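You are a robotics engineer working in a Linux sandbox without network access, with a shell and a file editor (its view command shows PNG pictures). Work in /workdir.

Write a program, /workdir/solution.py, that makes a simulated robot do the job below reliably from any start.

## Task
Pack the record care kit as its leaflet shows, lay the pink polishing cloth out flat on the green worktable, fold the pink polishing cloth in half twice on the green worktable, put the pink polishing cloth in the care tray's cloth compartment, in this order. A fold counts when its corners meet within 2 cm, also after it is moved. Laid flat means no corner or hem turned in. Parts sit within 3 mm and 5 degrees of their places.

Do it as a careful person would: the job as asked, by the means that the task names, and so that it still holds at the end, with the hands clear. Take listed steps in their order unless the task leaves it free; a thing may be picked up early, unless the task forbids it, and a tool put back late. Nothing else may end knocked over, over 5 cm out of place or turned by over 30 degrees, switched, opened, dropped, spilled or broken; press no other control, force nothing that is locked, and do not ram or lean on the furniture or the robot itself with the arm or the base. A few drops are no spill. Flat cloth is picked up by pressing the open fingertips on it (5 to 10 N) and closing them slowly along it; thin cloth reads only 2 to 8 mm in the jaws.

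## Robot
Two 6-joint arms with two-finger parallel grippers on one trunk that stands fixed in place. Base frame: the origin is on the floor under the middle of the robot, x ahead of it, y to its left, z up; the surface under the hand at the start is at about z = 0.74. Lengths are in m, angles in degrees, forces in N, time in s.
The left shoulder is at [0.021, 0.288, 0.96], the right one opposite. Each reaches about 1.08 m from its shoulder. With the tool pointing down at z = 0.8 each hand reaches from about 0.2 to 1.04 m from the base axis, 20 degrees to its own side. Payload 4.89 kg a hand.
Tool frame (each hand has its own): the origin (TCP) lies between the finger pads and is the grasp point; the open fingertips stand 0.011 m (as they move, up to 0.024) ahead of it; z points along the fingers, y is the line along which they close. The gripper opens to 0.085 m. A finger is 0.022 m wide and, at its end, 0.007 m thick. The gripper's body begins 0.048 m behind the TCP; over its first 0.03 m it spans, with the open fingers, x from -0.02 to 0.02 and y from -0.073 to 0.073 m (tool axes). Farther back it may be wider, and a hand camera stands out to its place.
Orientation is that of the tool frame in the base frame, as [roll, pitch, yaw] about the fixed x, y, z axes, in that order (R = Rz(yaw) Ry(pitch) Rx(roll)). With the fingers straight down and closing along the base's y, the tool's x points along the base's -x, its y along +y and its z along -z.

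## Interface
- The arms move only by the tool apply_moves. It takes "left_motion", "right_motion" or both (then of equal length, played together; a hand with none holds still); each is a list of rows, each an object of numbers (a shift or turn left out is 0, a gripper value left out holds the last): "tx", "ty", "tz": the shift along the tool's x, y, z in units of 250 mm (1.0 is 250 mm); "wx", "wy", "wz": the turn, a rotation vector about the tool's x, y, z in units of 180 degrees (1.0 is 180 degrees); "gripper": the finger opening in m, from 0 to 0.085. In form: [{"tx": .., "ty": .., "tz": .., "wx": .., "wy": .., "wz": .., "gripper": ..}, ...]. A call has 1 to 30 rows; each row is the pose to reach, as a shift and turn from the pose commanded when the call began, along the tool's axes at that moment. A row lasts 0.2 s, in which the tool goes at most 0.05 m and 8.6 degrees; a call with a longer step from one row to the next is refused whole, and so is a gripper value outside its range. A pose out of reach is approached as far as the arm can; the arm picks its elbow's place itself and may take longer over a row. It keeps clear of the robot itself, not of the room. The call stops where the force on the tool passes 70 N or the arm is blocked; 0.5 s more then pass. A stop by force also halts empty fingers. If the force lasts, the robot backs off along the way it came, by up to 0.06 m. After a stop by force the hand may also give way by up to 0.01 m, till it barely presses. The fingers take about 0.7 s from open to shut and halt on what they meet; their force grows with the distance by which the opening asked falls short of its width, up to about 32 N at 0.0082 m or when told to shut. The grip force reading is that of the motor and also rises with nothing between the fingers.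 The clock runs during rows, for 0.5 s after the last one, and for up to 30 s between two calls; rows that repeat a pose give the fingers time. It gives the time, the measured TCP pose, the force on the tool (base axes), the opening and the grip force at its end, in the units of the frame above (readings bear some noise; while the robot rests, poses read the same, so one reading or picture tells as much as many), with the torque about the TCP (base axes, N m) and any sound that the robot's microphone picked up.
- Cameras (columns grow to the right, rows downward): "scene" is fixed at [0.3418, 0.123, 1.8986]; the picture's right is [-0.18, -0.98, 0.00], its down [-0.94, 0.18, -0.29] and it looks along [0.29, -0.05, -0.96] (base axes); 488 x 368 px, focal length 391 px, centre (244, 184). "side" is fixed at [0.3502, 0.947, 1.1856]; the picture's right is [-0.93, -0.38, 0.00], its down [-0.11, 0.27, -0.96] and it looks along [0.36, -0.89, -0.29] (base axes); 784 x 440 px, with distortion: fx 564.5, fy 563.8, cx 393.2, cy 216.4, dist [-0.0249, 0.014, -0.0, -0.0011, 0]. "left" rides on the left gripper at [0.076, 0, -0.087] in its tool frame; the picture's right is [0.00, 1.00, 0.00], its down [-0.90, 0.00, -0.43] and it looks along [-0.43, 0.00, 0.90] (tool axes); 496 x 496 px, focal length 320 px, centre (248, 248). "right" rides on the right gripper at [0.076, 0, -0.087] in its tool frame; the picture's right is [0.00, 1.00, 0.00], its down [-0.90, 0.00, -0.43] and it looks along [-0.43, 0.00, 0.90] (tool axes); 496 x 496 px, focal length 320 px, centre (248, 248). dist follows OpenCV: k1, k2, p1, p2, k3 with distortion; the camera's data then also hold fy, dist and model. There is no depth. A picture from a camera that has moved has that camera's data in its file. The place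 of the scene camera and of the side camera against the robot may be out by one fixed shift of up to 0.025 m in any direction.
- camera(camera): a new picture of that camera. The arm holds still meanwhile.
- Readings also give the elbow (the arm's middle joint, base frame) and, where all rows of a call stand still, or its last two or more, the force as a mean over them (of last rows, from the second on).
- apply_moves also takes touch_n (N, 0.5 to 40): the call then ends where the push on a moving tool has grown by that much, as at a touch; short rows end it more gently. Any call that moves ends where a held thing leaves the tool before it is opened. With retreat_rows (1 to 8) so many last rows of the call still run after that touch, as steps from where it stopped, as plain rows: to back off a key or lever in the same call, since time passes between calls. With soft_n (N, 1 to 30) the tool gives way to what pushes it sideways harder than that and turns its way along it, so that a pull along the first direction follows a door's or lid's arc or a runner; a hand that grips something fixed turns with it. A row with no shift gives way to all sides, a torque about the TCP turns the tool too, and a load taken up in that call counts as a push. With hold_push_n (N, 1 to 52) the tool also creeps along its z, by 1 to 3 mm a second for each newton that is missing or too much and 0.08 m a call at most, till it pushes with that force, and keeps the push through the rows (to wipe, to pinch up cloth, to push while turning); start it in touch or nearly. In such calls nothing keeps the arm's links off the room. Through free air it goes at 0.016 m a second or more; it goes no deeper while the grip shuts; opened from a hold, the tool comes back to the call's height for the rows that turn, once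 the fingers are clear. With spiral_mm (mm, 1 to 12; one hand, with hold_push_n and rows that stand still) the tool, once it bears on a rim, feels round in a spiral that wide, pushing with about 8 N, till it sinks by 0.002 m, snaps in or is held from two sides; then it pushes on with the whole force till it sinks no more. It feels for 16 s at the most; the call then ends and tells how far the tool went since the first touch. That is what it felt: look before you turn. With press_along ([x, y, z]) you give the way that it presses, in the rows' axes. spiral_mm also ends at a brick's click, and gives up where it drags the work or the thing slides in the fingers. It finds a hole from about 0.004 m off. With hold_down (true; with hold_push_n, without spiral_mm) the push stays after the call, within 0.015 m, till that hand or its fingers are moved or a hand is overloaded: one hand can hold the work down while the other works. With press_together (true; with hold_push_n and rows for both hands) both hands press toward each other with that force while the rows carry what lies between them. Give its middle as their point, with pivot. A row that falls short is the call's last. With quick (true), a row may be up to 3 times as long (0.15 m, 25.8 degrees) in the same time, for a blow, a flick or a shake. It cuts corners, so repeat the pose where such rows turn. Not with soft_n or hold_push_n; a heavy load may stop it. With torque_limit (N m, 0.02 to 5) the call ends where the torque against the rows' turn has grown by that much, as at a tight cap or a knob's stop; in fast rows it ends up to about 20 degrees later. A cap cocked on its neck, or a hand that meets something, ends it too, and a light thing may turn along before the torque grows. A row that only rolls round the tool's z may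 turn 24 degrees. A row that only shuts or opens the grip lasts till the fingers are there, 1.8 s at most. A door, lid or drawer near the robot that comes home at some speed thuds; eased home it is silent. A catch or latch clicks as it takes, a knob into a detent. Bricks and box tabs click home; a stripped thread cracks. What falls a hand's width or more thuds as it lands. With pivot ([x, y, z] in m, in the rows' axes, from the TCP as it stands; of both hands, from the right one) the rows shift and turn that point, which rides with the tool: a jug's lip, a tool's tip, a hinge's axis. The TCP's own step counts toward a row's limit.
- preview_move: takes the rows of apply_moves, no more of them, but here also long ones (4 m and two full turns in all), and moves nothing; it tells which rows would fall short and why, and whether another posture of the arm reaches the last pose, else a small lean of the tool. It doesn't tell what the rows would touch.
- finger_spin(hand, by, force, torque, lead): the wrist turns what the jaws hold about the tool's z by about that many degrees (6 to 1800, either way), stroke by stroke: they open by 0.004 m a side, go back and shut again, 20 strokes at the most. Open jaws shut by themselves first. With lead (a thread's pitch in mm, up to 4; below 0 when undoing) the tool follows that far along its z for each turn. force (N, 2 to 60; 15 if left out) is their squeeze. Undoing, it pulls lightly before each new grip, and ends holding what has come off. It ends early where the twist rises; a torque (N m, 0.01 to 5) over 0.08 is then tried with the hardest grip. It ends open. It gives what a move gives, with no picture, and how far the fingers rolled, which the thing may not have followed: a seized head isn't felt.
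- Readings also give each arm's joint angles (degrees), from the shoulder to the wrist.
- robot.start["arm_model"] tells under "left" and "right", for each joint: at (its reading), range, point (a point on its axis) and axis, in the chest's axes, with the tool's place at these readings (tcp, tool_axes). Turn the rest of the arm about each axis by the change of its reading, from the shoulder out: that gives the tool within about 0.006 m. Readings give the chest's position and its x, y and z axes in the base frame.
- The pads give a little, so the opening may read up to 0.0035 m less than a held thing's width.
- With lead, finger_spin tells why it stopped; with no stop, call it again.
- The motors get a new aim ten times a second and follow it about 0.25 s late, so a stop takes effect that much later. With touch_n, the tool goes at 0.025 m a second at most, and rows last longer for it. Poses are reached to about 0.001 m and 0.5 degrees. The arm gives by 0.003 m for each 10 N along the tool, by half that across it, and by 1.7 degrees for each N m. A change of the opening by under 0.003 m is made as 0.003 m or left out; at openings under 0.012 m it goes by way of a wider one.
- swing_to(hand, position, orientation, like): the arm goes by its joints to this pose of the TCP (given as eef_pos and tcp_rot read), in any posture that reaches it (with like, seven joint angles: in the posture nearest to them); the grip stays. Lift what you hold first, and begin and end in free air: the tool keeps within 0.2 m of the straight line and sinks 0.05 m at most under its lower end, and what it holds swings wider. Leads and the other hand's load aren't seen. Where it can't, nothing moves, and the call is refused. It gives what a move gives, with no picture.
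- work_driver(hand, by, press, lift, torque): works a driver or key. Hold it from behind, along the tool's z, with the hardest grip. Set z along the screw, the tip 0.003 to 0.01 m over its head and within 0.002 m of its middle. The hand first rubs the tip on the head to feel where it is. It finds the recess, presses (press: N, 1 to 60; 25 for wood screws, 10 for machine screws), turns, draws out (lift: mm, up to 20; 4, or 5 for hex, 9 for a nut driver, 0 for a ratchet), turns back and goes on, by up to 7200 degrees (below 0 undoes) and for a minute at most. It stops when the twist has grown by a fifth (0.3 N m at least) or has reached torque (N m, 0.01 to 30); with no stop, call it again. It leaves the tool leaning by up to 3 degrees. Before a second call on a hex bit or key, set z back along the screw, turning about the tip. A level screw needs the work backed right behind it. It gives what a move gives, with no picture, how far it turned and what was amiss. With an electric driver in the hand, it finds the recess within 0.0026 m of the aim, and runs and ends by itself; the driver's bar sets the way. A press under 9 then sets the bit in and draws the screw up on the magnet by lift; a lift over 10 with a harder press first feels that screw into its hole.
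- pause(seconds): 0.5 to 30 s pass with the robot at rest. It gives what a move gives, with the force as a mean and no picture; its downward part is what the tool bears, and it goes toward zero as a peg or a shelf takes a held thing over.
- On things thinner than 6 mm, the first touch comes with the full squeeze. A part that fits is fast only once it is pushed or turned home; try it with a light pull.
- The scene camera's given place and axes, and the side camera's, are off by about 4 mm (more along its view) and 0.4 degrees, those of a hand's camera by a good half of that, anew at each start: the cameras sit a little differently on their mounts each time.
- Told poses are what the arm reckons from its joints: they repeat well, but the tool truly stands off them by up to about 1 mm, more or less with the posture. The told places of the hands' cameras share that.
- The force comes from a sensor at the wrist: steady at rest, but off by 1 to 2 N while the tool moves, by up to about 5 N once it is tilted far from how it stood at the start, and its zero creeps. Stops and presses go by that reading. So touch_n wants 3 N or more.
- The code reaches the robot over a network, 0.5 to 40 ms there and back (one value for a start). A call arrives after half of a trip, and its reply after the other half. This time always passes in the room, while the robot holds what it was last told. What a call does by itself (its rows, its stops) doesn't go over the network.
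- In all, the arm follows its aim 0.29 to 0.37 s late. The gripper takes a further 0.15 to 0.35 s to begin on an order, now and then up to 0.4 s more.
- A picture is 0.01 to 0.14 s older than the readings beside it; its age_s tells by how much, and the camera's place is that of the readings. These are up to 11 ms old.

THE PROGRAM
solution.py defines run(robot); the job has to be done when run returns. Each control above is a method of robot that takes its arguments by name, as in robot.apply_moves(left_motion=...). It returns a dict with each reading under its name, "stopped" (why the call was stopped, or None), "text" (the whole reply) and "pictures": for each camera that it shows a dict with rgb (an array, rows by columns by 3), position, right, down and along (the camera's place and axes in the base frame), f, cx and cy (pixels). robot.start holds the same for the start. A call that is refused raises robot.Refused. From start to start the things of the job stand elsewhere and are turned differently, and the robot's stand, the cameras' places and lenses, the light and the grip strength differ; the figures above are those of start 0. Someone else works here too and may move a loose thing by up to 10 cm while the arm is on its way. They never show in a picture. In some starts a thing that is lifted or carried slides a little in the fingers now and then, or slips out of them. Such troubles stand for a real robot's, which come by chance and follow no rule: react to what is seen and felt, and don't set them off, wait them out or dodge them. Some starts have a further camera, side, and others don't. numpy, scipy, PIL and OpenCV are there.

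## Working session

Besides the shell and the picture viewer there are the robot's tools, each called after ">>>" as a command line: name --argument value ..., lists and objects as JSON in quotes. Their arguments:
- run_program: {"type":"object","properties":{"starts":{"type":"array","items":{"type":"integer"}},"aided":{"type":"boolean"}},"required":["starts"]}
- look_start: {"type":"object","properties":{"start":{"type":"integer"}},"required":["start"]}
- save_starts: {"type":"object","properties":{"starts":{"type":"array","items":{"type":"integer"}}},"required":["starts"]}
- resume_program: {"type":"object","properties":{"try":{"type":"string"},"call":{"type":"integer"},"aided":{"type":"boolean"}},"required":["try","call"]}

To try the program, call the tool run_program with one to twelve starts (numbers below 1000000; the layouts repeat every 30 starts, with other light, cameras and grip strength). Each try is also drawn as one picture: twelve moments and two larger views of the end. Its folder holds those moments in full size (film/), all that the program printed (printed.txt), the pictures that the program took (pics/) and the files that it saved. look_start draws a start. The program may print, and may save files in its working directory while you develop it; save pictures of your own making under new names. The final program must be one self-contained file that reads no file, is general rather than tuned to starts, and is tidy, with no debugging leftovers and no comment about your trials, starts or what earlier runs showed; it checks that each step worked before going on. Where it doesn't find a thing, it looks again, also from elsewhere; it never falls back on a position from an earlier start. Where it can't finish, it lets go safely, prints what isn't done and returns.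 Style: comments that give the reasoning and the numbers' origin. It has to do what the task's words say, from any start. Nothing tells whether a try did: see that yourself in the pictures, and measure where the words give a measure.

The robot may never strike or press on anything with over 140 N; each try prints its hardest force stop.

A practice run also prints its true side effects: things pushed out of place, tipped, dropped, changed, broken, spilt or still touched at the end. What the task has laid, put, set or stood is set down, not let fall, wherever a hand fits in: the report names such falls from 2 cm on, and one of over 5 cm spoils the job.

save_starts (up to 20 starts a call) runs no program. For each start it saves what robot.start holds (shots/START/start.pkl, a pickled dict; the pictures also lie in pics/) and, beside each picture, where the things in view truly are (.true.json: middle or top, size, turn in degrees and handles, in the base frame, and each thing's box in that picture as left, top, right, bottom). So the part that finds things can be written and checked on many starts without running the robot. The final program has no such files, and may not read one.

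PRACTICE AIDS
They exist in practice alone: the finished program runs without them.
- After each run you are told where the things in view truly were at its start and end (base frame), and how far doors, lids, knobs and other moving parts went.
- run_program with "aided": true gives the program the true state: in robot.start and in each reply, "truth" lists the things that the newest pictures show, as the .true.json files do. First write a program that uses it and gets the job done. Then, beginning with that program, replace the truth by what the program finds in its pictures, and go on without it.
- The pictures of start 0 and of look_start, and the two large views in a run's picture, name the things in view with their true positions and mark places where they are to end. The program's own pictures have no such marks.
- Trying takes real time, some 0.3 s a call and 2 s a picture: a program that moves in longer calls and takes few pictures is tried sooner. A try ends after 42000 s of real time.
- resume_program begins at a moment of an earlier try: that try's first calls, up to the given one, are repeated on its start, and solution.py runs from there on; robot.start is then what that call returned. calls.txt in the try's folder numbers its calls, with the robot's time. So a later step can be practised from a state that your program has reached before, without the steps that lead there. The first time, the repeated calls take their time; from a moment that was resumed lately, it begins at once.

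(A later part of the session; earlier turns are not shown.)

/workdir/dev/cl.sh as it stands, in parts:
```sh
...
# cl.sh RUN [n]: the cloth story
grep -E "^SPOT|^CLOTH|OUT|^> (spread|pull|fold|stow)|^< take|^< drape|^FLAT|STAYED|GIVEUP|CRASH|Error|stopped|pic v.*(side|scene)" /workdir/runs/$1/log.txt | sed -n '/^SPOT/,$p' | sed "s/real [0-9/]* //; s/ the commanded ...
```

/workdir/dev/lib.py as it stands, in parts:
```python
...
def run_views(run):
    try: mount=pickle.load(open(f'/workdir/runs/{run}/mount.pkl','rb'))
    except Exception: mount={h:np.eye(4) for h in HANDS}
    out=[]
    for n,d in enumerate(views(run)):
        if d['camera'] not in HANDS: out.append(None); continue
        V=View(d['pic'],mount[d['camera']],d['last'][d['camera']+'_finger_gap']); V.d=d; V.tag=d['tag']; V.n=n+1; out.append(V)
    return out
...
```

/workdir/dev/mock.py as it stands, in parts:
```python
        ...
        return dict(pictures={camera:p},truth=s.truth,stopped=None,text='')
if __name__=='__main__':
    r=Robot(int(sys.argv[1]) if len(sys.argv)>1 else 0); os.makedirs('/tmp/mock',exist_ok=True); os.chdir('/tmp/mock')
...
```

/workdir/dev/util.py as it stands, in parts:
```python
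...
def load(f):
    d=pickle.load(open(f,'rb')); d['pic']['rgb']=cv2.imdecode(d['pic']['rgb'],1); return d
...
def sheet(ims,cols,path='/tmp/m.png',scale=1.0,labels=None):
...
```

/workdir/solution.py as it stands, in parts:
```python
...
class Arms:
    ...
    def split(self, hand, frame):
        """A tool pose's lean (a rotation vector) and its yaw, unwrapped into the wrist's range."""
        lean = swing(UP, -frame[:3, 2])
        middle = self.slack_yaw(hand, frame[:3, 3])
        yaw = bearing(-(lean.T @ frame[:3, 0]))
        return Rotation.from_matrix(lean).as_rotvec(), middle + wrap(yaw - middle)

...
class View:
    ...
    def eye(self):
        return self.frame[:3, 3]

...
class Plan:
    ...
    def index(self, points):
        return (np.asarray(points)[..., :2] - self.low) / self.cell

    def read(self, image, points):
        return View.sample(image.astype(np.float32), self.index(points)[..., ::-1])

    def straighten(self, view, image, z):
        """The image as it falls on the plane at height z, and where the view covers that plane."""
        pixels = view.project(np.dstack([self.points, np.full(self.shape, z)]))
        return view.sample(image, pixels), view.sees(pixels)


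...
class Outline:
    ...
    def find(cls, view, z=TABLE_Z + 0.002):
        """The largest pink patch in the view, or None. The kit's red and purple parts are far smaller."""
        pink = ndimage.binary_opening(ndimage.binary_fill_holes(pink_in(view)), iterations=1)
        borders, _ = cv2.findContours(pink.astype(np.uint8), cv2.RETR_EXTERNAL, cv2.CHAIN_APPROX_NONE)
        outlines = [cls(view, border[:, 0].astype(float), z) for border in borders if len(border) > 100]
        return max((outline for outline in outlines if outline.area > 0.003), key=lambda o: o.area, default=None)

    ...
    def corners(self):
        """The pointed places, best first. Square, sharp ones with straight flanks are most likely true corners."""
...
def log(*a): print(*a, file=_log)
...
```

```bash
cd /workdir; grep -n "" runs/034_start23/log.txt | sed -n '/FLAT/,$p' | sed -n 1,20p | sed 's/real [0-9/]* //' | cut -c1-260; echo; grep -n "" runs/034_start14/log.txt | sed -n '/SPOT/,$p' | sed -n 4,44p | sed 's/real [0-9/]* //' | cut -c1-260; cat dev/shim.py dev/trace.py; which gcc g++ cc clang; python -c "import numba" ; python -c "import mujoco"; python -c "import sklearn"
```

```text
101:FLAT
102:> fold_once 
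103: [76] apply 7 {'quick': True} t 123.7  ('l', [0.6383, 0.3036, 0.9223], [-179.9, -0.5, 91.9], [-0.9, 0.0, 0.6], 0.025) ('r', [0.645, -0.0929, 0.9238], [-180.0, -0.1, -88.1], [-0.4, 0.3, 0.0], 0.0851)
104: [77] apply 3 {'quick': True} t 125.6  ('l', [0.6376, 0.2238, 0.8934], [180.0, 0.0, 91.9], [-0.7, 0.5, 0.2], 0.0294) ('r', [0.6455, -0.0126, 0.8937], [179.8, -0.1, -88.2], [-0.3, 0.0, -0.2], 0.0294)
105: [78] apply 3  t 126.9  ('l', [0.6379, 0.2239, 0.7927], [-179.9, 0.0, 91.9], [-0.5, 0.1, 0.7], 0.0294) ('r', [0.6458, -0.0125, 0.7939], [179.8, -0.1, -88.2], [0.3, 0.5, 0.5], 0.0294)
106: [79] apply 4  t 128.4  ('l', [0.638, 0.224, 0.7653], [180.0, 0.0, 91.9], [-0.5, 0.5, 4.2], 0.0301) ('r', [0.6455, -0.0123, 0.7654], [179.9, -0.1, -88.2], [-0.8, -0.5, 4.5], 0.0301)
107: [80] apply 6 {'hold_push_n': 7.0} t 131.9  ('l', [0.638, 0.2233, 0.7655], [179.7, 0.1, 91.8], [0.2, -0.9, 6.9], 0.0) ('r', [0.6452, -0.0118, 0.7658], [-179.7, 0.2, -88.1], [-1.0, 1.4, 8.4], 0.0026)
108: [81] apply 2  t 133.0  ('l', [0.6383, 0.223, 0.7705], [179.9, 0.0, 91.9], [-0.5, -0.2, 0.3], 0.0) ('r', [0.6447, -0.0128, 0.77], [-179.9, 0.0, -88.1], [0.3, 0.2, -0.4], 0.0026)
109:< take  -> False
110: [82] pic v020 scene fold_once:
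111:CLOTH letgo 516,226,1 763,232,1 757,-26,1 534,-27,1 open 0.93 top 17 d 247 258 223 254 x 349 346
112: [83] apply 1  t 134.5  ('l', [0.6383, 0.223, 0.7706], [179.9, 0.0, 91.9], [-0.3, 0.0, 0.1], 0.025) ('r', [0.6447, -0.0128, 0.77], [-179.9, 0.0, -88.1], [0.1, 0.1, -0.4], 0.0253)
113: [84] apply 2  t 135.6  ('l', [0.6378, 0.2236, 0.8201], [179.9, 0.0, 91.9], [-0.1, -0.3, 0.3], 0.025) ('r', [0.6448, -0.0127, 0.8206], [-179.9, 0.0, -88.1], [-0.5, 0.1, -0.4], 0.0253)
114:< fold_once  -> False
115: [85] pic v021 scene 
116:CLOTH end 516,227,1 763,232,1 757,-26,1 534,-27,1 open 0.93 top 24 d 247 258 223 255 x 349 346

24:CLOTH see 638,427,1 691,357,1 776,324,1 628,289,1 open 0.28 top 62 d 88 91 152 138 x 172 93
25:  OUT sides [ 49. 181. 139. 208.] area 0.274 True corners 776,321:0.67*2 632,441:0.63 619,264:0.43 756,239:0.35 681,440:0.24 692,420:0.10
26:> spread {left,right},{left,right},[-1. -0.]
27: [23] apply 9 {'quick': True} t 30.9  ('l', [0.6408, 0.514, 0.9197], [-179.9, 0.0, 137.7], [0.6, 0.2, -0.5], 0.0853) ('r', [0.6275, 0.189, 0.9194], [-180.0, -0.2, -149.4], [0.4, -0.4, 0.6], 0.0853)
28: [24] apply 3 {'quick': True} t 32.1  ('l', [0.6406, 0.4339, 0.8895], [180.0, 0.0, 137.7], [0.3, 0.5, -0.1], 0.0564) ('r', [0.6279, 0.2697, 0.8899], [-180.0, -0.2, -149.4], [-0.4, -0.6, 0.8], 0.0564)
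29: [25] apply 3  t 33.3  ('l', [0.6407, 0.434, 0.7899], [-179.9, 0.0, 137.7], [-0.3, 0.4, 1.2], 0.0564) ('r', [0.6279, 0.2696, 0.7901], [179.9, -0.1, -149.5], [0.4, -0.6, 1.0], 0.0564)
30: [26] apply 4  t 34.7  ('l', [0.6411, 0.4343, 0.7597], [180.0, 0.0, 137.7], [0.5, 0.0, 1.2], 0.0564) ('r', [0.629, 0.27, 0.7595], [180.0, 0.0, -149.5], [0.5, -0.4, 1.5], 0.0564)
31: [27] apply 6 {'hold_push_n': 7.0} t 42.9  ('l', [0.6407, 0.4342, 0.7641], [-179.9, 0.0, 137.6], [-3.1, -0.9, 8.4], 0.0025) ('r', [0.6292, 0.2702, 0.764], [-180.0, 0.3, -149.5], [-1.2, -0.7, 7.3], 0.0028)
32: [28] apply 2  t 43.9  ('l', [0.6407, 0.434, 0.7696], [180.0, 0.0, 137.6], [0.5, -1.0, -1.1], 0.0025) ('r', [0.6293, 0.2697, 0.7683], [-180.0, 0.3, -149.5], [0.6, -0.6, 0.1], 0.0028)
33:< take  -> True
34: [29] apply 3  t 45.1  ('l', [0.6399, 0.4339, 0.8896], [179.9, 0.0, 137.6], [-0.2, -0.4, -1.1], 0.0025) ('r', [0.6292, 0.2699, 0.8875], [-180.0, 0.2, -149.5], [-0.2, -0.1, 0.2], 0.0028)
35: [30] apply 7  t 45.9  ('l', [0.679, 0.4288, 0.9123], [180.0, -0.1, 137.1], [0.3, 0.0, -1.0], 0.0025) ('r', [0.6543, 0.2659, 0.9032], [-180.0, 0.4, -148.3], [0.0, 0.3, 0.3], 0.0028)
36: [31] pic v011 scene spread:{left,right},{left,right
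37:CLOTH letgo 686,422,149 724,388,1 711,221,1 662,271,141 open 0.19 top 187 d 157 168 157 153 x 251 193
38: [32] apply 3 {'touch_n': 6} t 52.0  ('l', [0.6791, 0.4289, 0.776], [180.0, 0.0, 137.1], [-0.1, -0.2, 0.1], 0.0025) ('r', [0.6539, 0.2654, 0.7757], [180.0, 0.3, -148.3], [0.5, 0.5, 0.8], 0.0028)
39: [33] apply 1  t 53.2  ('l', [0.6791, 0.429, 0.776], [180.0, 0.0, 137.1], [-0.2, 0.0, 0.3], 0.0251) ('r', [0.654, 0.2654, 0.7756], [180.0, 0.3, -148.3], [0.4, 0.2, 1.1], 0.0248)
40: [34] apply 3  t 54.4  ('l', [0.6788, 0.429, 0.8258], [180.0, 0.0, 137.1], [0.9, -0.5, -0.1], 0.0251) ('r', [0.654, 0.2654, 0.8253], [180.0, 0.2, -148.3], [1.0, 0.0, 0.3], 0.0248)
41:< spread {left,right},{left,right},[-1. -0.] -> None
42: [35] apply 2  t 55.4  ('l', [0.6784, 0.4287, 0.8908], [179.9, 0.0, 137.1], [0.1, -0.1, -0.1], 0.0251) ('r', [0.6541, 0.2651, 0.8905], [180.0, 0.3, -148.3], [0.6, -0.4, 0.4], 0.0248)
43: [36] apply 10 {'quick': True} t 58.4  ('r', [0.4514, -0.3008, 1.0187], [179.9, 0.0, -179.8], [0.1, -0.5, -0.2], 0.0248)
44: [37] apply 4 {'quick': True} t 60.4  ('l', [0.7417, 0.3386, 0.9989], [179.9, -11.9, 179.9], [0.6, 0.2, -0.2], 0.0853)
45: [38] pic v012 left 
46:CLOTH see 682,419,4 724,388,1 710,221,1 651,268,11 open 0.29 top 49 d 52 168 76 154 x 200 141
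47:  OUT sides [ 83. 227.  62. 223.] area 0.286 True corners 647,206:0.54 756,434:0.41 631,370:0.36 674,434:0.30 706,217:0.29*2 631,258:0.07
48:> spread {left,right},{left,right},[1. 0.]
49: [39] apply 9 {'quick': True} t 63.0  ('l', [0.7472, 0.5079, 0.9199], [179.8, -0.2, 37.2], [0.4, -0.4, 0.1], 0.0853) ('r', [0.6532, 0.1343, 0.9198], [179.9, 0.1, -126.9], [0.0, -0.2, 0.9], 0.0248)
50: [40] apply 3 {'quick': True} t 64.2  ('l', [0.7472, 0.4274, 0.8893], [179.8, -0.2, 37.2], [0.3, 0.6, 0.3], 0.0564) ('r', [0.6535, 0.2152, 0.8895], [179.9, 0.1, -126.9], [0.3, -0.1, 0.7], 0.0567)
51: [41] apply 3  t 65.4  ('l', [0.7466, 0.4279, 0.7894], [-180.0, 0.4, 37.2], [0.1, -0.3, 0.1], 0.0564) ('r', [0.6537, 0.2148, 0.7899], [179.9, 0.2, -126.9], [0.3, 0.3, 1.3], 0.0567)
52: [42] apply 4  t 66.8  ('l', [0.7471, 0.4281, 0.76], [-180.0, 0.3, 36.7], [0.6, -1.0, 1.0], 0.0561) ('r', [0.6536, 0.2149, 0.7595], [-179.7, -0.1, -127.4], [0.4, -0.4, 1.4], 0.0567)
53: [43] apply 6 {'hold_push_n': 7.0} t 68.6 stopped in row 3 (right hand): the held thing left the tool; the commanded pose is now the measured one ('l', [0.7474, 0.4281, 0.763], [180.0, 0.0, 36.7], [-1.2, -1.4, 5.0], 0.0363) ('r', [0.6525, 0.2162, 0.7624], [
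54: [44] apply 2  t 69.6  ('l', [0.7475, 0.4281, 0.7689], [180.0, 0.0, 36.7], [0.2, 0.0, -1.3], 0.0415) ('r', [0.6527, 0.2163, 0.7698], [180.0, 0.1, -127.3], [0.6, -0.2, 0.7], 0.0418)
55:< take  -> True
56: [45] apply 3  t 70.8  ('l', [0.7469, 0.4281, 0.8887], [180.0, 0.0, 36.7], [0.0, -0.4, -0.8], 0.0415) ('r', [0.653, 0.2161, 0.8897], [180.0, 0.1, -127.3], [0.8, 0.2, 0.7], 0.0418)
57: [46] apply 11  t 73.8  ('l', [0.5723, 0.4301, 1.0487], [179.9, -0.1, 45.1], [0.5, -0.4, -0.2], 0.0415) ('r', [0.5725, 0.2004, 1.0496], [179.9, 0.2, -45.0], [-0.4, -0.3, 0.4], 0.0418)
58: [47] apply 15 {'touch_n': 3} t 77.4  ('l', [0.5729, 0.5001, 1.0492], [180.0, -0.1, 45.1], [0.3, -1.2, -0.5], 0.0415) ('r', [0.5734, 0.1302, 1.0492], [179.9, 0.2, -45.1], [-0.3, 0.3, 0.6], 0.0418)
59: [48] apply 1  t 78.2  ('l', [0.5725, 0.4975, 1.0492], [180.0, -0.1, 45.1], [0.3, -0.6, -0.7], 0.0415) ('r', [0.5729, 0.132, 1.0489], [-179.7, 0.0, -45.1], [0.2, 0.6, 0.5], 0.0418)
60: [49] pic v013 side spread:{left,right},{left,right
61:CLOTH hanging 683,421,2 724,388,1 710,221,1 651,268,11 open 0.29 top 48 d 53 168 76 157 x 202 141
62: [50] apply 22  t 82.7  ('l', [0.8188, 0.4967, 0.7856], [-179.9, 0.0, 45.1], [-0.5, -0.4, 0.3], 0.0415) ('r', [0.8033, 0.1298, 0.7977], [-179.6, 0.0, -45.1], [0.3, -0.2, 0.7], 0.0418)
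63:< drape (left,right),[1. 0.],0.25,0.04 -> False
64: [51] pic v014 scene spread:{left,right},{left,right

# ---- development shim (not part of the final program)
import time as _time, pickle as _pickle, os as _os
np.set_printoptions(precision=4, suppress=True, linewidth=220)
_log = open('log.txt', 'w', buffering=1)
def log(*a): print(*a, file=_log)
TRUTH = {}
class Spy:
    """Wraps the robot: logs calls, keeps the truth, saves pictures with their data."""
    def __init__(s, robot):
        s._r = robot; s.Refused = robot.Refused; s.n = 0; s.t0 = _time.time(); s.tag = ''
        s.start = dict(robot.start); s.note(robot.start); s.last = s.start; s.calls = 0
        if 'left_eef_pos' not in s.start:
            s.start.update(robot.pause(seconds=0.5))
        if 'arm_model' not in s.start:
            s.start['arm_model'] = {'left': {'point': [[0.06, 0.42, 0]]}, 'right': {'point': [[0.06, -0.42, 0]]}}
        s.meta = []
    def note(s, r):
        for t in r.get('truth', []) or []: TRUTH[t['name']] = t
    def camera(s, camera):
        r = s._r.camera(camera=camera); s.note(r); s.calls += 1
        p = r['pictures'][camera]; s.n += 1
        _pickle.dump(dict(pic={k: (cv2.imencode('.png', v)[1] if k == 'rgb' else v) for k, v in p.items()}, camera=camera, truth=r.get('truth'), all=dict(TRUTH), tag=s.tag,
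                          last={k: v for k, v in s.last.items() if k not in ('pictures', 'truth', 'text')}), open('v%03d.pkl' % s.n, 'wb'))
        log(' [%d] pic v%03d' % (s.calls, s.n), camera, s.tag)
        return r
    def preview_move(s, **kw):
        r = s._r.preview_move(**kw); s.calls += 1
        if any('fall short' in k for k in r): log(' [%d] preview' % s.calls, r['text'].replace('\n', ' | ')[:300])
        return r
    def __getattr__(s, name):
        f = getattr(s._r, name)
        def call(**kw):
            t0 = _time.time(); r = f(**kw); s.last = r; s.calls += 1
            hs = [h for h in HANDS if h + '_motion' in kw] or HANDS
            n = len(kw.get(hs[0] + '_motion', []))
            log(' [%d]' % s.calls, name[:5], n, {k: v for k, v in kw.items() if 'motion' not in k} or '', 'real %.0f/%.0f' % (_time.time() - t0, _time.time() - s.t0), 't', r.get('time'), r['stopped'] or '',
                *[(h[0], r[h + '_eef_pos'], r[h + '_tcp_rot'], r[h + '_ft_force'], r[h + '_finger_gap']) for h in hs],
                *[l for l in r['text'].split('\n') if not l.startswith(('time', 'left', 'right', 'chest', 'truth'))])
            return r
        return call

def _short(x):
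    if isinstance(x, Part): return x.name
    if isinstance(x, np.ndarray): return ('T%s/%.0f' % (x[:3, 3].round(4), angle_between(x[:3, 2], UP))) if x.shape == (4, 4) else str(x.round(3)) if x.size < 9 else 'arr'
    if isinstance(x, (tuple, list)): return '(' + ','.join(map(_short, x[:6])) + ')'
    if isinstance(x, dict): return '{' + ','.join(_short(k) for k in x) + '}'
    if isinstance(x, (float, np.floating)): return '%.4g' % x
    if isinstance(x, (bool, np.bool_, int, str, type(None), np.integer)): return str(x)
    return '.'
SPY = []
def trace(owner, *names, enter=False):
    for name in names:
        def wrap_(f, name=name):
            def g(*a, **k):
                args = ','.join(s for s in map(_short, a) if s != '.')
                if enter:
                    log('>', name, args)
                    if SPY: old, SPY[0].tag = SPY[0].tag, name + ':' + args[:24]
                r = f(*a, **k)
                if enter and SPY: SPY[0].tag = old
                log('<', name, args[:40] if enter else args[:120], '->', _short(r)); return r
            return g
        if owner is None: globals()[name] = wrap_(globals()[name])
        else: setattr(owner, name, wrap_(getattr(owner, name)))
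TN = dict(zip([p.name for p in KIT], ['green bubble level', 'walnut record brush', 'purple stylus gel pot', 'black stylus scale', 'silver record weight', 'red stylus box', 'yellow stylus brush', 'orange cleaner bottle', 'blue cleaner bottle', 'brass spindle adapter']))
def report_parts():
    t = TRUTH.get('record care tray')
    if not t: return
    T = pose([*t['centre'][:2], 0], spin(UP, t['yaw'])); bad = []
    for p in KIT:
        q = TRUTH.get(TN[p.name])
        if q and (dist(p.middle(T @ p.pocket), q['centre']) > 0.003 or q['tilt'] > 4): bad.append((p.name, q['centre'], q['tilt']))
    log('RESULT parts not seated:', bad)which: no gcc in (/usr/local/sbin:/usr/local/bin:/usr/sbin:/usr/bin:/sbin:/bin)
which: no g++ in (/usr/local/sbin:/usr/local/bin:/usr/sbin:/usr/bin:/sbin:/bin)
which: no cc in (/usr/local/sbin:/usr/local/bin:/usr/sbin:/usr/bin:/sbin:/bin)
which: no clang in (/usr/local/sbin:/usr/local/bin:/usr/sbin:/usr/bin:/sbin:/bin)
Traceback (most recent call last):
  File "<string>", line 1, in <module>
    import numba
ModuleNotFoundError: No module named 'numba'
Traceback (most recent call last):
  File "<string>", line 1, in <module>
    import sklearn
ModuleNotFoundError: No module named 'sklearn'
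```

```bash
cd /workdir; python - <<'E'
import pickle,numpy as np
np.set_printoptions(precision=4,suppress=True,linewidth=200)
s=pickle.load(open('shots/0/start.pkl','rb'))
for k,v in s['arm_model']['right'].items(): print(k,np.array(v))
print([k for k in s])
E
cat dev/mock2.py | head -80; grep -h "apply" runs/034_start*/log.txt | grep -i -E "near the other|blocked" | cut -c1-200 | head
```

```text
at [ -3.64   1.1    0.   111.78 113.    90.    -3.71]
range [[-170.  170.]
 [ -95.  112.]
 [   0.    0.]
 [   2.  164.]
 [ -66.  273.]
 [-170.  170.]
 [-175.  175.]]
point [[ 0.06   -0.42    0.    ]
 [ 0.0688 -0.2823  0.    ]
 [ 0.0688 -0.2823  0.    ]
 [ 0.0686 -0.4135  0.4249]
 [ 0.429  -0.4364  0.2725]
 [ 0.4371 -0.3097  0.2725]
 [ 0.5371 -0.3161  0.1727]]
axis [[ 0.      0.      1.    ]
 [ 0.0634  0.998   0.    ]
 [ 0.      0.      0.    ]
 [ 0.0634  0.998   0.    ]
 [-0.0634 -0.998   0.    ]
 [-0.998   0.0634 -0.002 ]
 [ 0.002  -0.0002 -1.    ]]
slides [False False False False False False False]
tcp [ 0.5374 -0.3161  0.0307]
tool_axes [[-1.     -0.0013 -0.002 ]
 [-0.0013  1.     -0.0002]
 [ 0.002  -0.0002 -1.    ]]
['stopped', 'text', 'time', 'left_eef_pos', 'left_tcp_rot', 'left_ft_force', 'left_torque', 'left_finger_gap', 'left_grip_force', 'left_joint angles', 'left_elbow', 'right_eef_pos', 'right_tcp_rot', 'right_ft_force', 'right_torque', 'right_finger_gap', 'right_grip_force', 'right_joint angles', 'right_elbow', 'chest position', 'chest axes', 'pictures', 'arm_model']
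"""Dry run of the cloth code on drawn pictures: python dev/mock2.py [start]"""
import sys,os,runpy,numpy as np,cv2
sys.path.insert(0,'/workdir/dev'); from mock import *
n=int(sys.argv[1]) if len(sys.argv)>1 else 0; r=Robot(n); T={t['name']:t for t in r.truth}; os.makedirs('/tmp/mock',exist_ok=True); os.chdir('/tmp/mock')
G=runpy.run_path('/workdir/solution.py'); G=G['run'].__globals__
tx,ty=T['green worktable']['top'][:2]; C=np.array(T['pink polishing cloth']['own_corners'])[:,:2]
d=G['unit'](C[2]-C[3]); l=G['left_of'](d); a=C[3]; b=C[2]
shape=[np.array([a,a+.07*d-.0*l-.05*l, (a+b)/2-.04*l, b-.05*d-.05*l, b, b-.05*d+.05*l,(a+b)/2+.16*l,a+.05*d+.07*l])]
def cam(s,camera):
    p=dict(s.start['pictures'].get(camera,s.start['pictures']['scene']))
    if camera in s.p:
        R=s.R[camera]; p.update(position=s.p[camera]+R@[.076,0,-.087],right=R[:,1],down=R@[-.903,0,-.43],along=R@[-.43,0,.903])
        V=G['View'](p); im=np.zeros((496,496,3),'u1')+90
        P=V.on_plane(np.dstack(np.meshgrid(np.arange(496),np.arange(496))),.74)
        im[(P[...,0]>tx-.32)&(P[...,0]<tx+.27)&(abs(P[...,1]-ty)<.69)]=(117,136,114); im[(P[...,0]>tx-.29)&(P[...,0]<tx+.06)&(abs(P[...,1]-ty)<.2)]=(168,148,123)
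        cv2.fillPoly(im,[V.project(np.insert(shape[0],2,.742,axis=1)).clip(-3000,3000).round().astype('i4')],(135,60,80)); p['rgb']=im
    return dict(pictures={camera:p},truth=s.truth,stopped=None,text='')
Robot.camera=cam
def ts(self): self.tray=G['pose']([*T['record care tray']['centre'][:2],0],G['spin'](G['UP'],T['record care tray']['yaw']))
G['Bench'].take_stock=ts; G['Bench'].track_tray=lambda s,*a: True
sq=np.array([[-1,-1],[1,-1],[1,1],[-1,1.]])
def after(cls,name,f):
    g=getattr(cls,name)
    def h(self,*a,**k): x=g(self,*a,**k); shape[0]=f(self,*a); return x
    setattr(cls,name,h)
def pulled(s,c,*a):
    a=s.spot-[.1,.12]; d=G['unit'](C[2]-a); l=G['left_of'](d); b=a+.25*d
    return np.array([a,a+.05*d-.05*l,b-.05*d-.05*l,b,b-.05*d+.05*l,(a+b)/2+.16*l,a+.05*d+.05*l])
F=G['Folder']; after(F,'pull',pulled); after(F,'spread',lambda s,*a:s.spot+sq*.128); after(F,'fold_once',lambda s,*a:s.place+sq*[.064,.128]); after(F,'stow',lambda s,*a:s.place+sq*.064)
so=F.swing_over
def so2(s,*a): shape[0]=s.spot+[-.05,.064]+sq*.064; return so(s,*a)
F.swing_over=so2
G['run'](r); print('sim time',round(r.t))
```

```bash
cd /workdir; cat src/18_colour.py src/20_view.py; cat dev/util.py; sed -n 1,40p src/25_kit.py | cut -c1-160
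```

```text
# ------------------------------------------------------------------------------------------------
# Colours
# ------------------------------------------------------------------------------------------------

# Each surface's usual RGB; the spread of log(R/G), log(B/G) and log brightness; and the correlation
# of the first two. Sampled from hand-camera pictures in varied light, shade and glare.
COLOURS = {
    "table": ((117, 136, 114), (0.04, 0.05, 0.22), -0.7),
    "board": ((168, 148, 123), (0.04, 0.05, 0.22), -0.8),
    "wood": ((160, 117, 78), (0.04, 0.07, 0.25), -0.8),
    "foam": ((78, 73, 71), (0.04, 0.05, 0.18), -0.8),
    "pink": ((135, 60, 80), (0.12, 0.08, 0.35), 0.5),
    "green": ((54, 98, 56), (0.16, 0.09, 0.30), -0.1),
    "lime": ((186, 201, 74), (0.05, 0.16, 0.20), 0.2),
    "walnut": ((100, 72, 57), (0.06, 0.06, 0.32), -0.7),
    "velvet": ((50, 30, 30), (0.12, 0.08, 0.35), 0.0),
    "purple": ((105, 70, 135), (0.12, 0.23, 0.38), 0.8),
    "black": ((40, 36, 34), (0.05, 0.08, 0.35), -0.7),
    "display": ((146, 145, 121), (0.04, 0.05, 0.26), -0.7),
    "silver": ((135, 128, 130), (0.05, 0.10, 0.45), -0.5),
    "red": ((156, 65, 58), (0.30, 0.08, 0.50), 0.3),
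    "yellow": ((152, 120, 34), (0.05, 0.16, 0.22), -0.4),
    "orange": ((160, 82, 34), (0.09, 0.20, 0.28), -0.8),
    "blue": ((42, 71, 131), (0.11, 0.12, 0.25), -0.8),
    "brass": ((128, 90, 32), (0.08, 0.17, 0.36), -0.7),
    "white": ((181, 175, 173), (0.05, 0.06, 0.25), -0.6),
    "label": ((130, 127, 120), (0.06, 0.07, 0.28), -0.6),
}
COLOUR_NAMES = list(COLOURS)
GROUNDS = ("table", "board", "wood", "foam")


def colour_odds():
    """For each RGB (6 bits a channel) and surface: the chance that it is that one and not the ground."""
    def features(rgb):
        red, green, blue = np.log(np.asarray(rgb, np.float32) + 10).T
        return np.stack([red - green, blue - green, (red + green + blue) / 3], -1)

    grid = features(np.indices((64, 64, 64)).reshape(3, -1).T * 4 + 2)
    density = {}
    for name, (rgb, spread, correlation) in COLOURS.items():
        a, b, light = ((grid - features(rgb)) / spread).T
        away = (a * a - 2 * correlation * a * b + b * b) / (1 - correlation ** 2) + light ** 2
        # Student's t with 6 degrees of freedom: glare and shade make long tails.
        density[name] = 0.07 * (1 + away / 6) ** -4.5 / (np.prod(spread) * np.sqrt(1 - correlation ** 2))
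    # The constant stands for anything else. Parts mostly stand on the table or the board.
    any_ground = sum(density[name] for name in GROUNDS) + 0.2
    usual_ground = density["table"] + density["board"] + 0.3 * density["wood"] + 0.1 * density["foam"] + 0.1
    return np.column_stack([density[name] / (any_ground if name in GROUNDS else usual_ground + density[name])
                            for name in COLOURS]).astype(np.float32)


ODDS = colour_odds()


# ------------------------------------------------------------------------------------------------
# Pictures
# ------------------------------------------------------------------------------------------------

GAMMA = 2.2
TABLE_Z = 0.740
BOARD_Z = 0.749                     # the work board under the tray is 9 mm thick
CAMERA_IN_TOOL = pose([0.076, 0.0, -0.087],
                      np.column_stack([[0, 1, 0], unit([-0.903, 0, -0.43]), unit([-0.43, 0, 0.903])]))


def hand_blocks(opening):
    """The gripper as convex blocks in its tool frame, each given by its eight corners.

    Pad and body sizes are those of the data sheet; the links between them thicken outward.
    """
    half, tip = opening / 2, fingertip(opening)
    knuckle = max(half + 0.031, 0.064)
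    stations = [(tip, 0.011, half, half + 0.007), (tip - 0.018, 0.011, half, half + 0.009),
                (tip - 0.040, 0.015, half, half + 0.020), (-0.048, 0.020, 0.004, knuckle)]
    blocks = [[(x * width, side * y, z) for z, width, inner, outer in pair for x in (-1, 1) for y in (inner, outer)]
              for side in (-1, 1) for pair in zip(stations, stations[1:])]
    for xs, y, zs in (((-0.020, 0.020), knuckle, (-0.048, -0.078)), ((-0.040, 0.040), 0.060, (-0.078, -0.16))):
        blocks.append([(x, side * y, z) for z in zs for x in xs for side in (-1, 1)])
    return np.array(blocks)


class View:
    """A picture with its camera. `mount` corrects the told place of a hand camera."""

    def __init__(self, picture, mount=np.eye(4), opening=None):
        self.rgb = picture["rgb"].astype(np.float32)
        self.told = pose(picture["position"], np.column_stack([picture[k] for k in ("right", "down", "along")]))
        self.told[:3, :3] = Rotation.from_matrix(self.told[:3, :3]).as_matrix()
        self.frame = self.told @ mount
        self.focal = picture["f"]
        self.centre = np.array([picture["cx"], picture["cy"]]) - 0.5
        self.clear = np.ones(self.rgb.shape[:2], np.float32)
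        if opening is not None:
            for block in hand_blocks(opening)[:-1]:
                self.hide(apply(self.told @ inverse(CAMERA_IN_TOOL), block), margin=9)
        self.smooth = cv2.GaussianBlur(self.rgb, (0, 0), 1.0)
        self.light = cv2.GaussianBlur((self.rgb / 255) ** GAMMA, (0, 0), 0.8)
        self.code = ((self.smooth.astype(np.int32) >> 2) @ [4096, 64, 1]).astype(np.int32)

    def odds(self, name):
        return ODDS[self.code, COLOUR_NAMES.index(name)]

    def odds_at(self, pixels, colours):
        """The odds of these colours (by index) at these pixels; zero where the view is blocked."""
        column, row = np.moveaxis(np.clip(np.rint(pixels).astype(int), 0, len(self.code) - 1), -1, 0)
        return ODDS[self.code[row, column], colours] * self.sees(pixels)

    def grain(self):
        """Edge directions as doubled-angle vectors, of length 1 on a clear edge: sharp, and spread out."""
        across, down = (cv2.Sobel(self.smooth, -1, *order) / 8 for order in ((1, 0), (0, 1)))
        field = np.dstack([(across ** 2 - down ** 2).mean(2), (2 * across * down).mean(2)])
        strength = np.linalg.norm(field, axis=2, keepdims=True)
        field /= strength + 0.5 * cv2.GaussianBlur(strength, (0, 0), 3.0)[..., None] + 3.0 ** 2
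        return field, cv2.GaussianBlur(field, (0, 0), 1.5)

    @property
    def eye(self):
        return self.frame[:3, 3]

    def project(self, points, frame=None):
        frame = self.frame if frame is None else frame
        local = (np.asarray(points) - frame[:3, 3]) @ frame[:3, :3]
        return local[..., :2] / np.maximum(local[..., 2:], 1e-3) * self.focal + self.centre

    def on_plane(self, pixels, z):
        """Where the rays through these pixels meet the level plane at height z."""
        flat = (np.asarray(pixels, float) - self.centre) / self.focal
        rays = np.concatenate([flat, np.ones_like(flat[..., :1])], -1) @ self.frame[:3, :3].T
        return self.eye + rays * ((z - self.eye[2]) / np.minimum(rays[..., 2:], -1e-3))

    def hide(self, points, margin=3):
        """Mark the outline of something convex as blocking the view."""
        hull = cv2.convexHull(np.clip(self.project(points), -5000, 5000).astype(np.int32))
        cv2.fillConvexPoly(self.clear, hull, 0.0)
        cv2.polylines(self.clear, [hull], True, 0.0, 2 * margin)

    @staticmethod
    def sample(image, pixels):
        """Bilinear values of an image at an array of pixels; zero outside it."""
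        flat = np.asarray(pixels, np.float32).reshape(-1, 2)
        padded = np.resize(flat, (len(flat) // 1024 + 1, 1024, 2)) if len(flat) else np.zeros((1, 1, 2), np.float32)
        values = cv2.remap(image, padded, None, cv2.INTER_LINEAR)
        return values.reshape(-1, *image.shape[2:])[:len(flat)].reshape(np.shape(pixels)[:-1] + image.shape[2:])

    def sees(self, pixels):
        return self.sample(self.clear, pixels) > 0.99

    def normals(self, points, tangents):
        """Pixels of points on edges, and the edges' normals in the picture."""
        pixels = self.project(points)
        along = unit(self.project(points + 1e-4 * tangents) - pixels)
        return pixels, along[:, ::-1] * [1, -1]

    def find_edges(self, pixels, normals, reach, strength):
        """Search along each normal for the nearest strong step.

        strength turns the colour steps (point, offset, rgb) into numbers. Returns the pixels found
        and a weight for each, from 0 (nothing there) to 1.
        """
        offsets = np.arange(-reach - 1, reach + 1.01, 0.5)
        line = pixels[:, None] + normals[:, None] * offsets[:, None]
        # The lens blurs light, not grey levels, so steps are found in linear light and then scaled back.
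        light = self.sample(self.light, line)
        steps = strength((light[:, 2:] - light[:, :-2]) * 255 / GAMMA
                         / (light.mean(1, keepdims=True) + 0.005) ** (1 - 1 / GAMMA))
        offsets = offsets[2:-2]
        before, middle, after = steps[:, :-2], steps[:, 1:-1], steps[:, 2:]
        peaks = np.where((middle >= before) & (middle > after), np.maximum(middle, 0), 0)
        best = np.argmax(np.sqrt(peaks) * np.exp(-0.5 * (offsets / (0.8 * reach)) ** 2), axis=1)
        a, b, c, height = (values[np.arange(len(best)), best] for values in (before, middle, after, peaks))
        found = offsets[best] + 0.25 * (a - c) / np.minimum(a - 2 * b + c, -1e-6) * (height > 0)
        weight = height ** 2 / (height ** 2 + 5.0 ** 2)     # grain makes steps of 1 or 2 grey levels
        return pixels + normals * found[:, None], weight * self.sees(line[:, 0]) * self.sees(line[:, -1])


def robust_step(residuals, size, weights, scale, stiffness=0.0):
    """The change of `size` numbers that best cancels residuals(change); those beyond `scale` count little."""
    base = residuals(np.zeros(size))
    slope = np.column_stack([(residuals(1e-5 * axis) - base) / 1e-5 for axis in np.eye(size)])
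    change = np.zeros(size)
    for _ in range(4):
        trust = weights / (1 + ((base + slope @ change) / scale) ** 2)
        change = -np.linalg.solve(slope.T @ (slope * trust[:, None]) + np.eye(size) * (stiffness + 1e-3),
                                  slope.T @ (trust * base))
    return change


class Plan:
    """A level grid on the table, for pictures straightened to a view from above."""

    def __init__(self, low, high, cell):
        self.low, self.cell = np.array(low, float), cell
        self.shape = tuple(np.ceil((np.array(high) - self.low) / cell).astype(int))
        self.points = self.place(np.moveaxis(np.indices(self.shape), 0, -1))

    def place(self, index):
        return self.low + np.asarray(index) * self.cell

    def index(self, points):
        return (np.asarray(points)[..., :2] - self.low) / self.cell

    def read(self, image, points):
        return View.sample(image.astype(np.float32), self.index(points)[..., ::-1])

    def straighten(self, view, image, z):
        """The image as it falls on the plane at height z, and where the view covers that plane."""
        pixels = view.project(np.dstack([self.points, np.full(self.shape, z)]))
        return view.sample(image, pixels), view.sees(pixels)


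import pickle,glob,sys,numpy as np,cv2
def load(f):
    d=pickle.load(open(f,'rb')); d['pic']['rgb']=cv2.imdecode(d['pic']['rgb'],1); return d
def views(run): return [load(f) for f in sorted(glob.glob(f'/workdir/runs/{run}/v*.pkl'))]
def sheet(ims,cols,path='/tmp/m.png',scale=1.0,labels=None):
    h=max(i.shape[0] for i in ims); w=max(i.shape[1] for i in ims); rows=-(-len(ims)//cols)
    out=np.zeros((rows*h,cols*w,3),'u1')
    for k,i in enumerate(ims):
        i=np.ascontiguousarray(i if i.ndim==3 else np.dstack([i]*3)).astype('u1').copy()
        if labels: cv2.putText(i,str(labels[k]),(3,13),0,.45,(255,255,0),1)
        out[k//cols*h:k//cols*h+i.shape[0],k%cols*w:k%cols*w+i.shape[1]]=i
    if scale!=1: out=cv2.resize(out,None,fx=scale,fy=scale,interpolation=cv2.INTER_AREA if scale<1 else cv2.INTER_CUBIC)
    cv2.imwrite(path,out[...,::-1])
# ------------------------------------------------------------------------------------------------
# The kit
# ------------------------------------------------------------------------------------------------

# Heights in the tray. Its frame has z = 0 on the room's floor, and x along it toward the pockets.
POCKET_FLOOR, FOAM_TOP, TRAY_TOP = 0.755, 0.765, 0.773
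POCKET_DEPTH = FOAM_TOP - POCKET_FLOOR
TRAY_SIZE = np.array([0.420, 0.190])
POCKET_PLAY = 0.002                 # a pocket is this much wider than its part


def outline(size, spacing):
    """Points round a circle (size: diameter) or a rectangle (length, width), and their outward normals."""
    if len(size) == 1:
        outward = toward(np.linspace(0, 360, max(6, round(np.pi * size[0] / spacing)), endpoint=False)).T
        return outward * size[0] / 2, outward
    points, normals = [], []
    for outward in np.array([[1.0, 0], [0, 1], [-1, 0], [0, -1]]):
        count = max(2, round(abs(outward[::-1] @ size) / spacing))
        points.append((outward / 2 + outward[::-1] * ((np.arange(count)[:, None] + 0.5) / count - 0.5)) * size)
        normals.append(np.tile(outward, (count, 1)))
    return np.vstack(points), np.vstack(normals)


def outside(size, points):
    """How far points lie outside such an outline; negative within."""
    if len(size) == 1:
        return np.hypot(points[..., 0], points[..., 1]) - size[0] / 2
    return np.maximum(abs(points[..., 0]) - size[0] / 2, abs(points[..., 1]) - size[1] / 2)


def block_distance(across, above):
    """Distance from an upright block, given how far a point lies outside its outline and its height range."""
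    return np.hypot(np.maximum(across, 0), np.maximum(above, 0)) + np.minimum(np.maximum(across, above), 0)
```

```bash
cd /workdir/dev; cat > cs.py <<'E'
"""cs.py: all 'see' results of runs, straightened, with true corners.  cs.py cols first last RUN..."""
import sys,re,runpy,pickle; from util import *
G=runpy.run_path('/workdir/solution.py'); G=G['run'].__globals__
def sees(run):
    out=[];pic=None;L=open(f'/workdir/runs/{run}/log.txt').read().split('\n')
    try: mount=pickle.load(open(f'/workdir/runs/{run}/mount.pkl','rb'))[0]
    except Exception: mount={}
    for i,l in enumerate(L):
        m=re.search(r'pic v(\d+) (left|right)',l)
        if m: pic=int(m[1])
        if l.startswith('CLOTH see'):
            C=np.array([[float(x) for x in c.split(',')] for c in l.split()[2:6]])/1000
            act=next((x for x in L[i+1:] if x.startswith(('> ','FLAT','CLOTH see'))),'')
            out.append(dict(run=run,pic=pic,C=C,open=float(l.split()[7]),act=act,mount=mount))
    return out
def view(e):
    d=load(f"/workdir/runs/{e['run']}/v{e['pic']:03d}.pkl"); return G['View'](d['pic'],e['mount'].get(d['camera'],np.eye(4)),d['last'].get(d['camera']+'_finger_gap',.085))
def top(e,size=0.36,cell=0.0012,marks=True):
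    V=view(e); o=G['Outline'].find(V); mid=o.middle if o else e['C'][:,:2].mean(0); P=G['Plan'](mid-size/2,mid+size/2,cell)
    im=np.ascontiguousarray(P.straighten(V,V.rgb,.742)[0][::-1,::-1].clip(0,255).astype('u1')); n=P.shape[0]
    px=lambda p:tuple(int(v) for v in (n-1-P.index(p))[::-1])
    if marks:
        for k,c in enumerate(e['C']): cv2.putText(im,str(k),px(c[:2]),0,.4,(255,255,255) if c[2]<.004 else (0,255,255),1); cv2.circle(im,px(c[:2]),1,(255,255,255),-1)
    return im,px,V,o
if __name__=='__main__':
    cols,a,b=map(int,sys.argv[1:4]); ims=[];lab=[]
    for run in sys.argv[4:]:
        S=sees(run)
        for k in range(a,b+1):
            if k<len(S): ims.append(top(S[k])[0]); lab.append(f"{run[9:]}#{k} {S[k]['open']} {S[k]['act'][2:9]}")
            elif b-a+1==cols: ims.append(np.zeros((10,10,3),'u1')); lab.append('')
    sheet(ims,cols,labels=lab)
E
python cs.py 6 1 1 034_start{0,2,3,6,7,10,12,14,16,19,23,28}; grep -E "CLOTH see|pic v|OUT" ../runs/034_start23/log.txt | tail -8 | cut -c1-200
```

```text
  OUT sides [247. 257. 243. 250.] area 0.950 True corners 537,249:0.80*0 533,-8:0.80*3 773,-14:0.58*2 784,233:0.12*1
 [67] pic v017 side spread:{left,right},{left,right
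 [69] pic v018 scene spread:{left,right},{left,right
 [75] pic v019 right 
CLOTH see 513,229,1 762,239,1 773,-19,1 519,-21,1 open 1.0 top 10 d 249 258 254 250 x 359 356
  OUT sides [258. 248. 250. 254.] area 0.985 True corners 762,238:0.78*1 773,-20:0.68*2 514,231:0.64*0 516,-18:0.52*3
 [82] pic v020 scene fold_once:
 [85] pic v021 scene 
```

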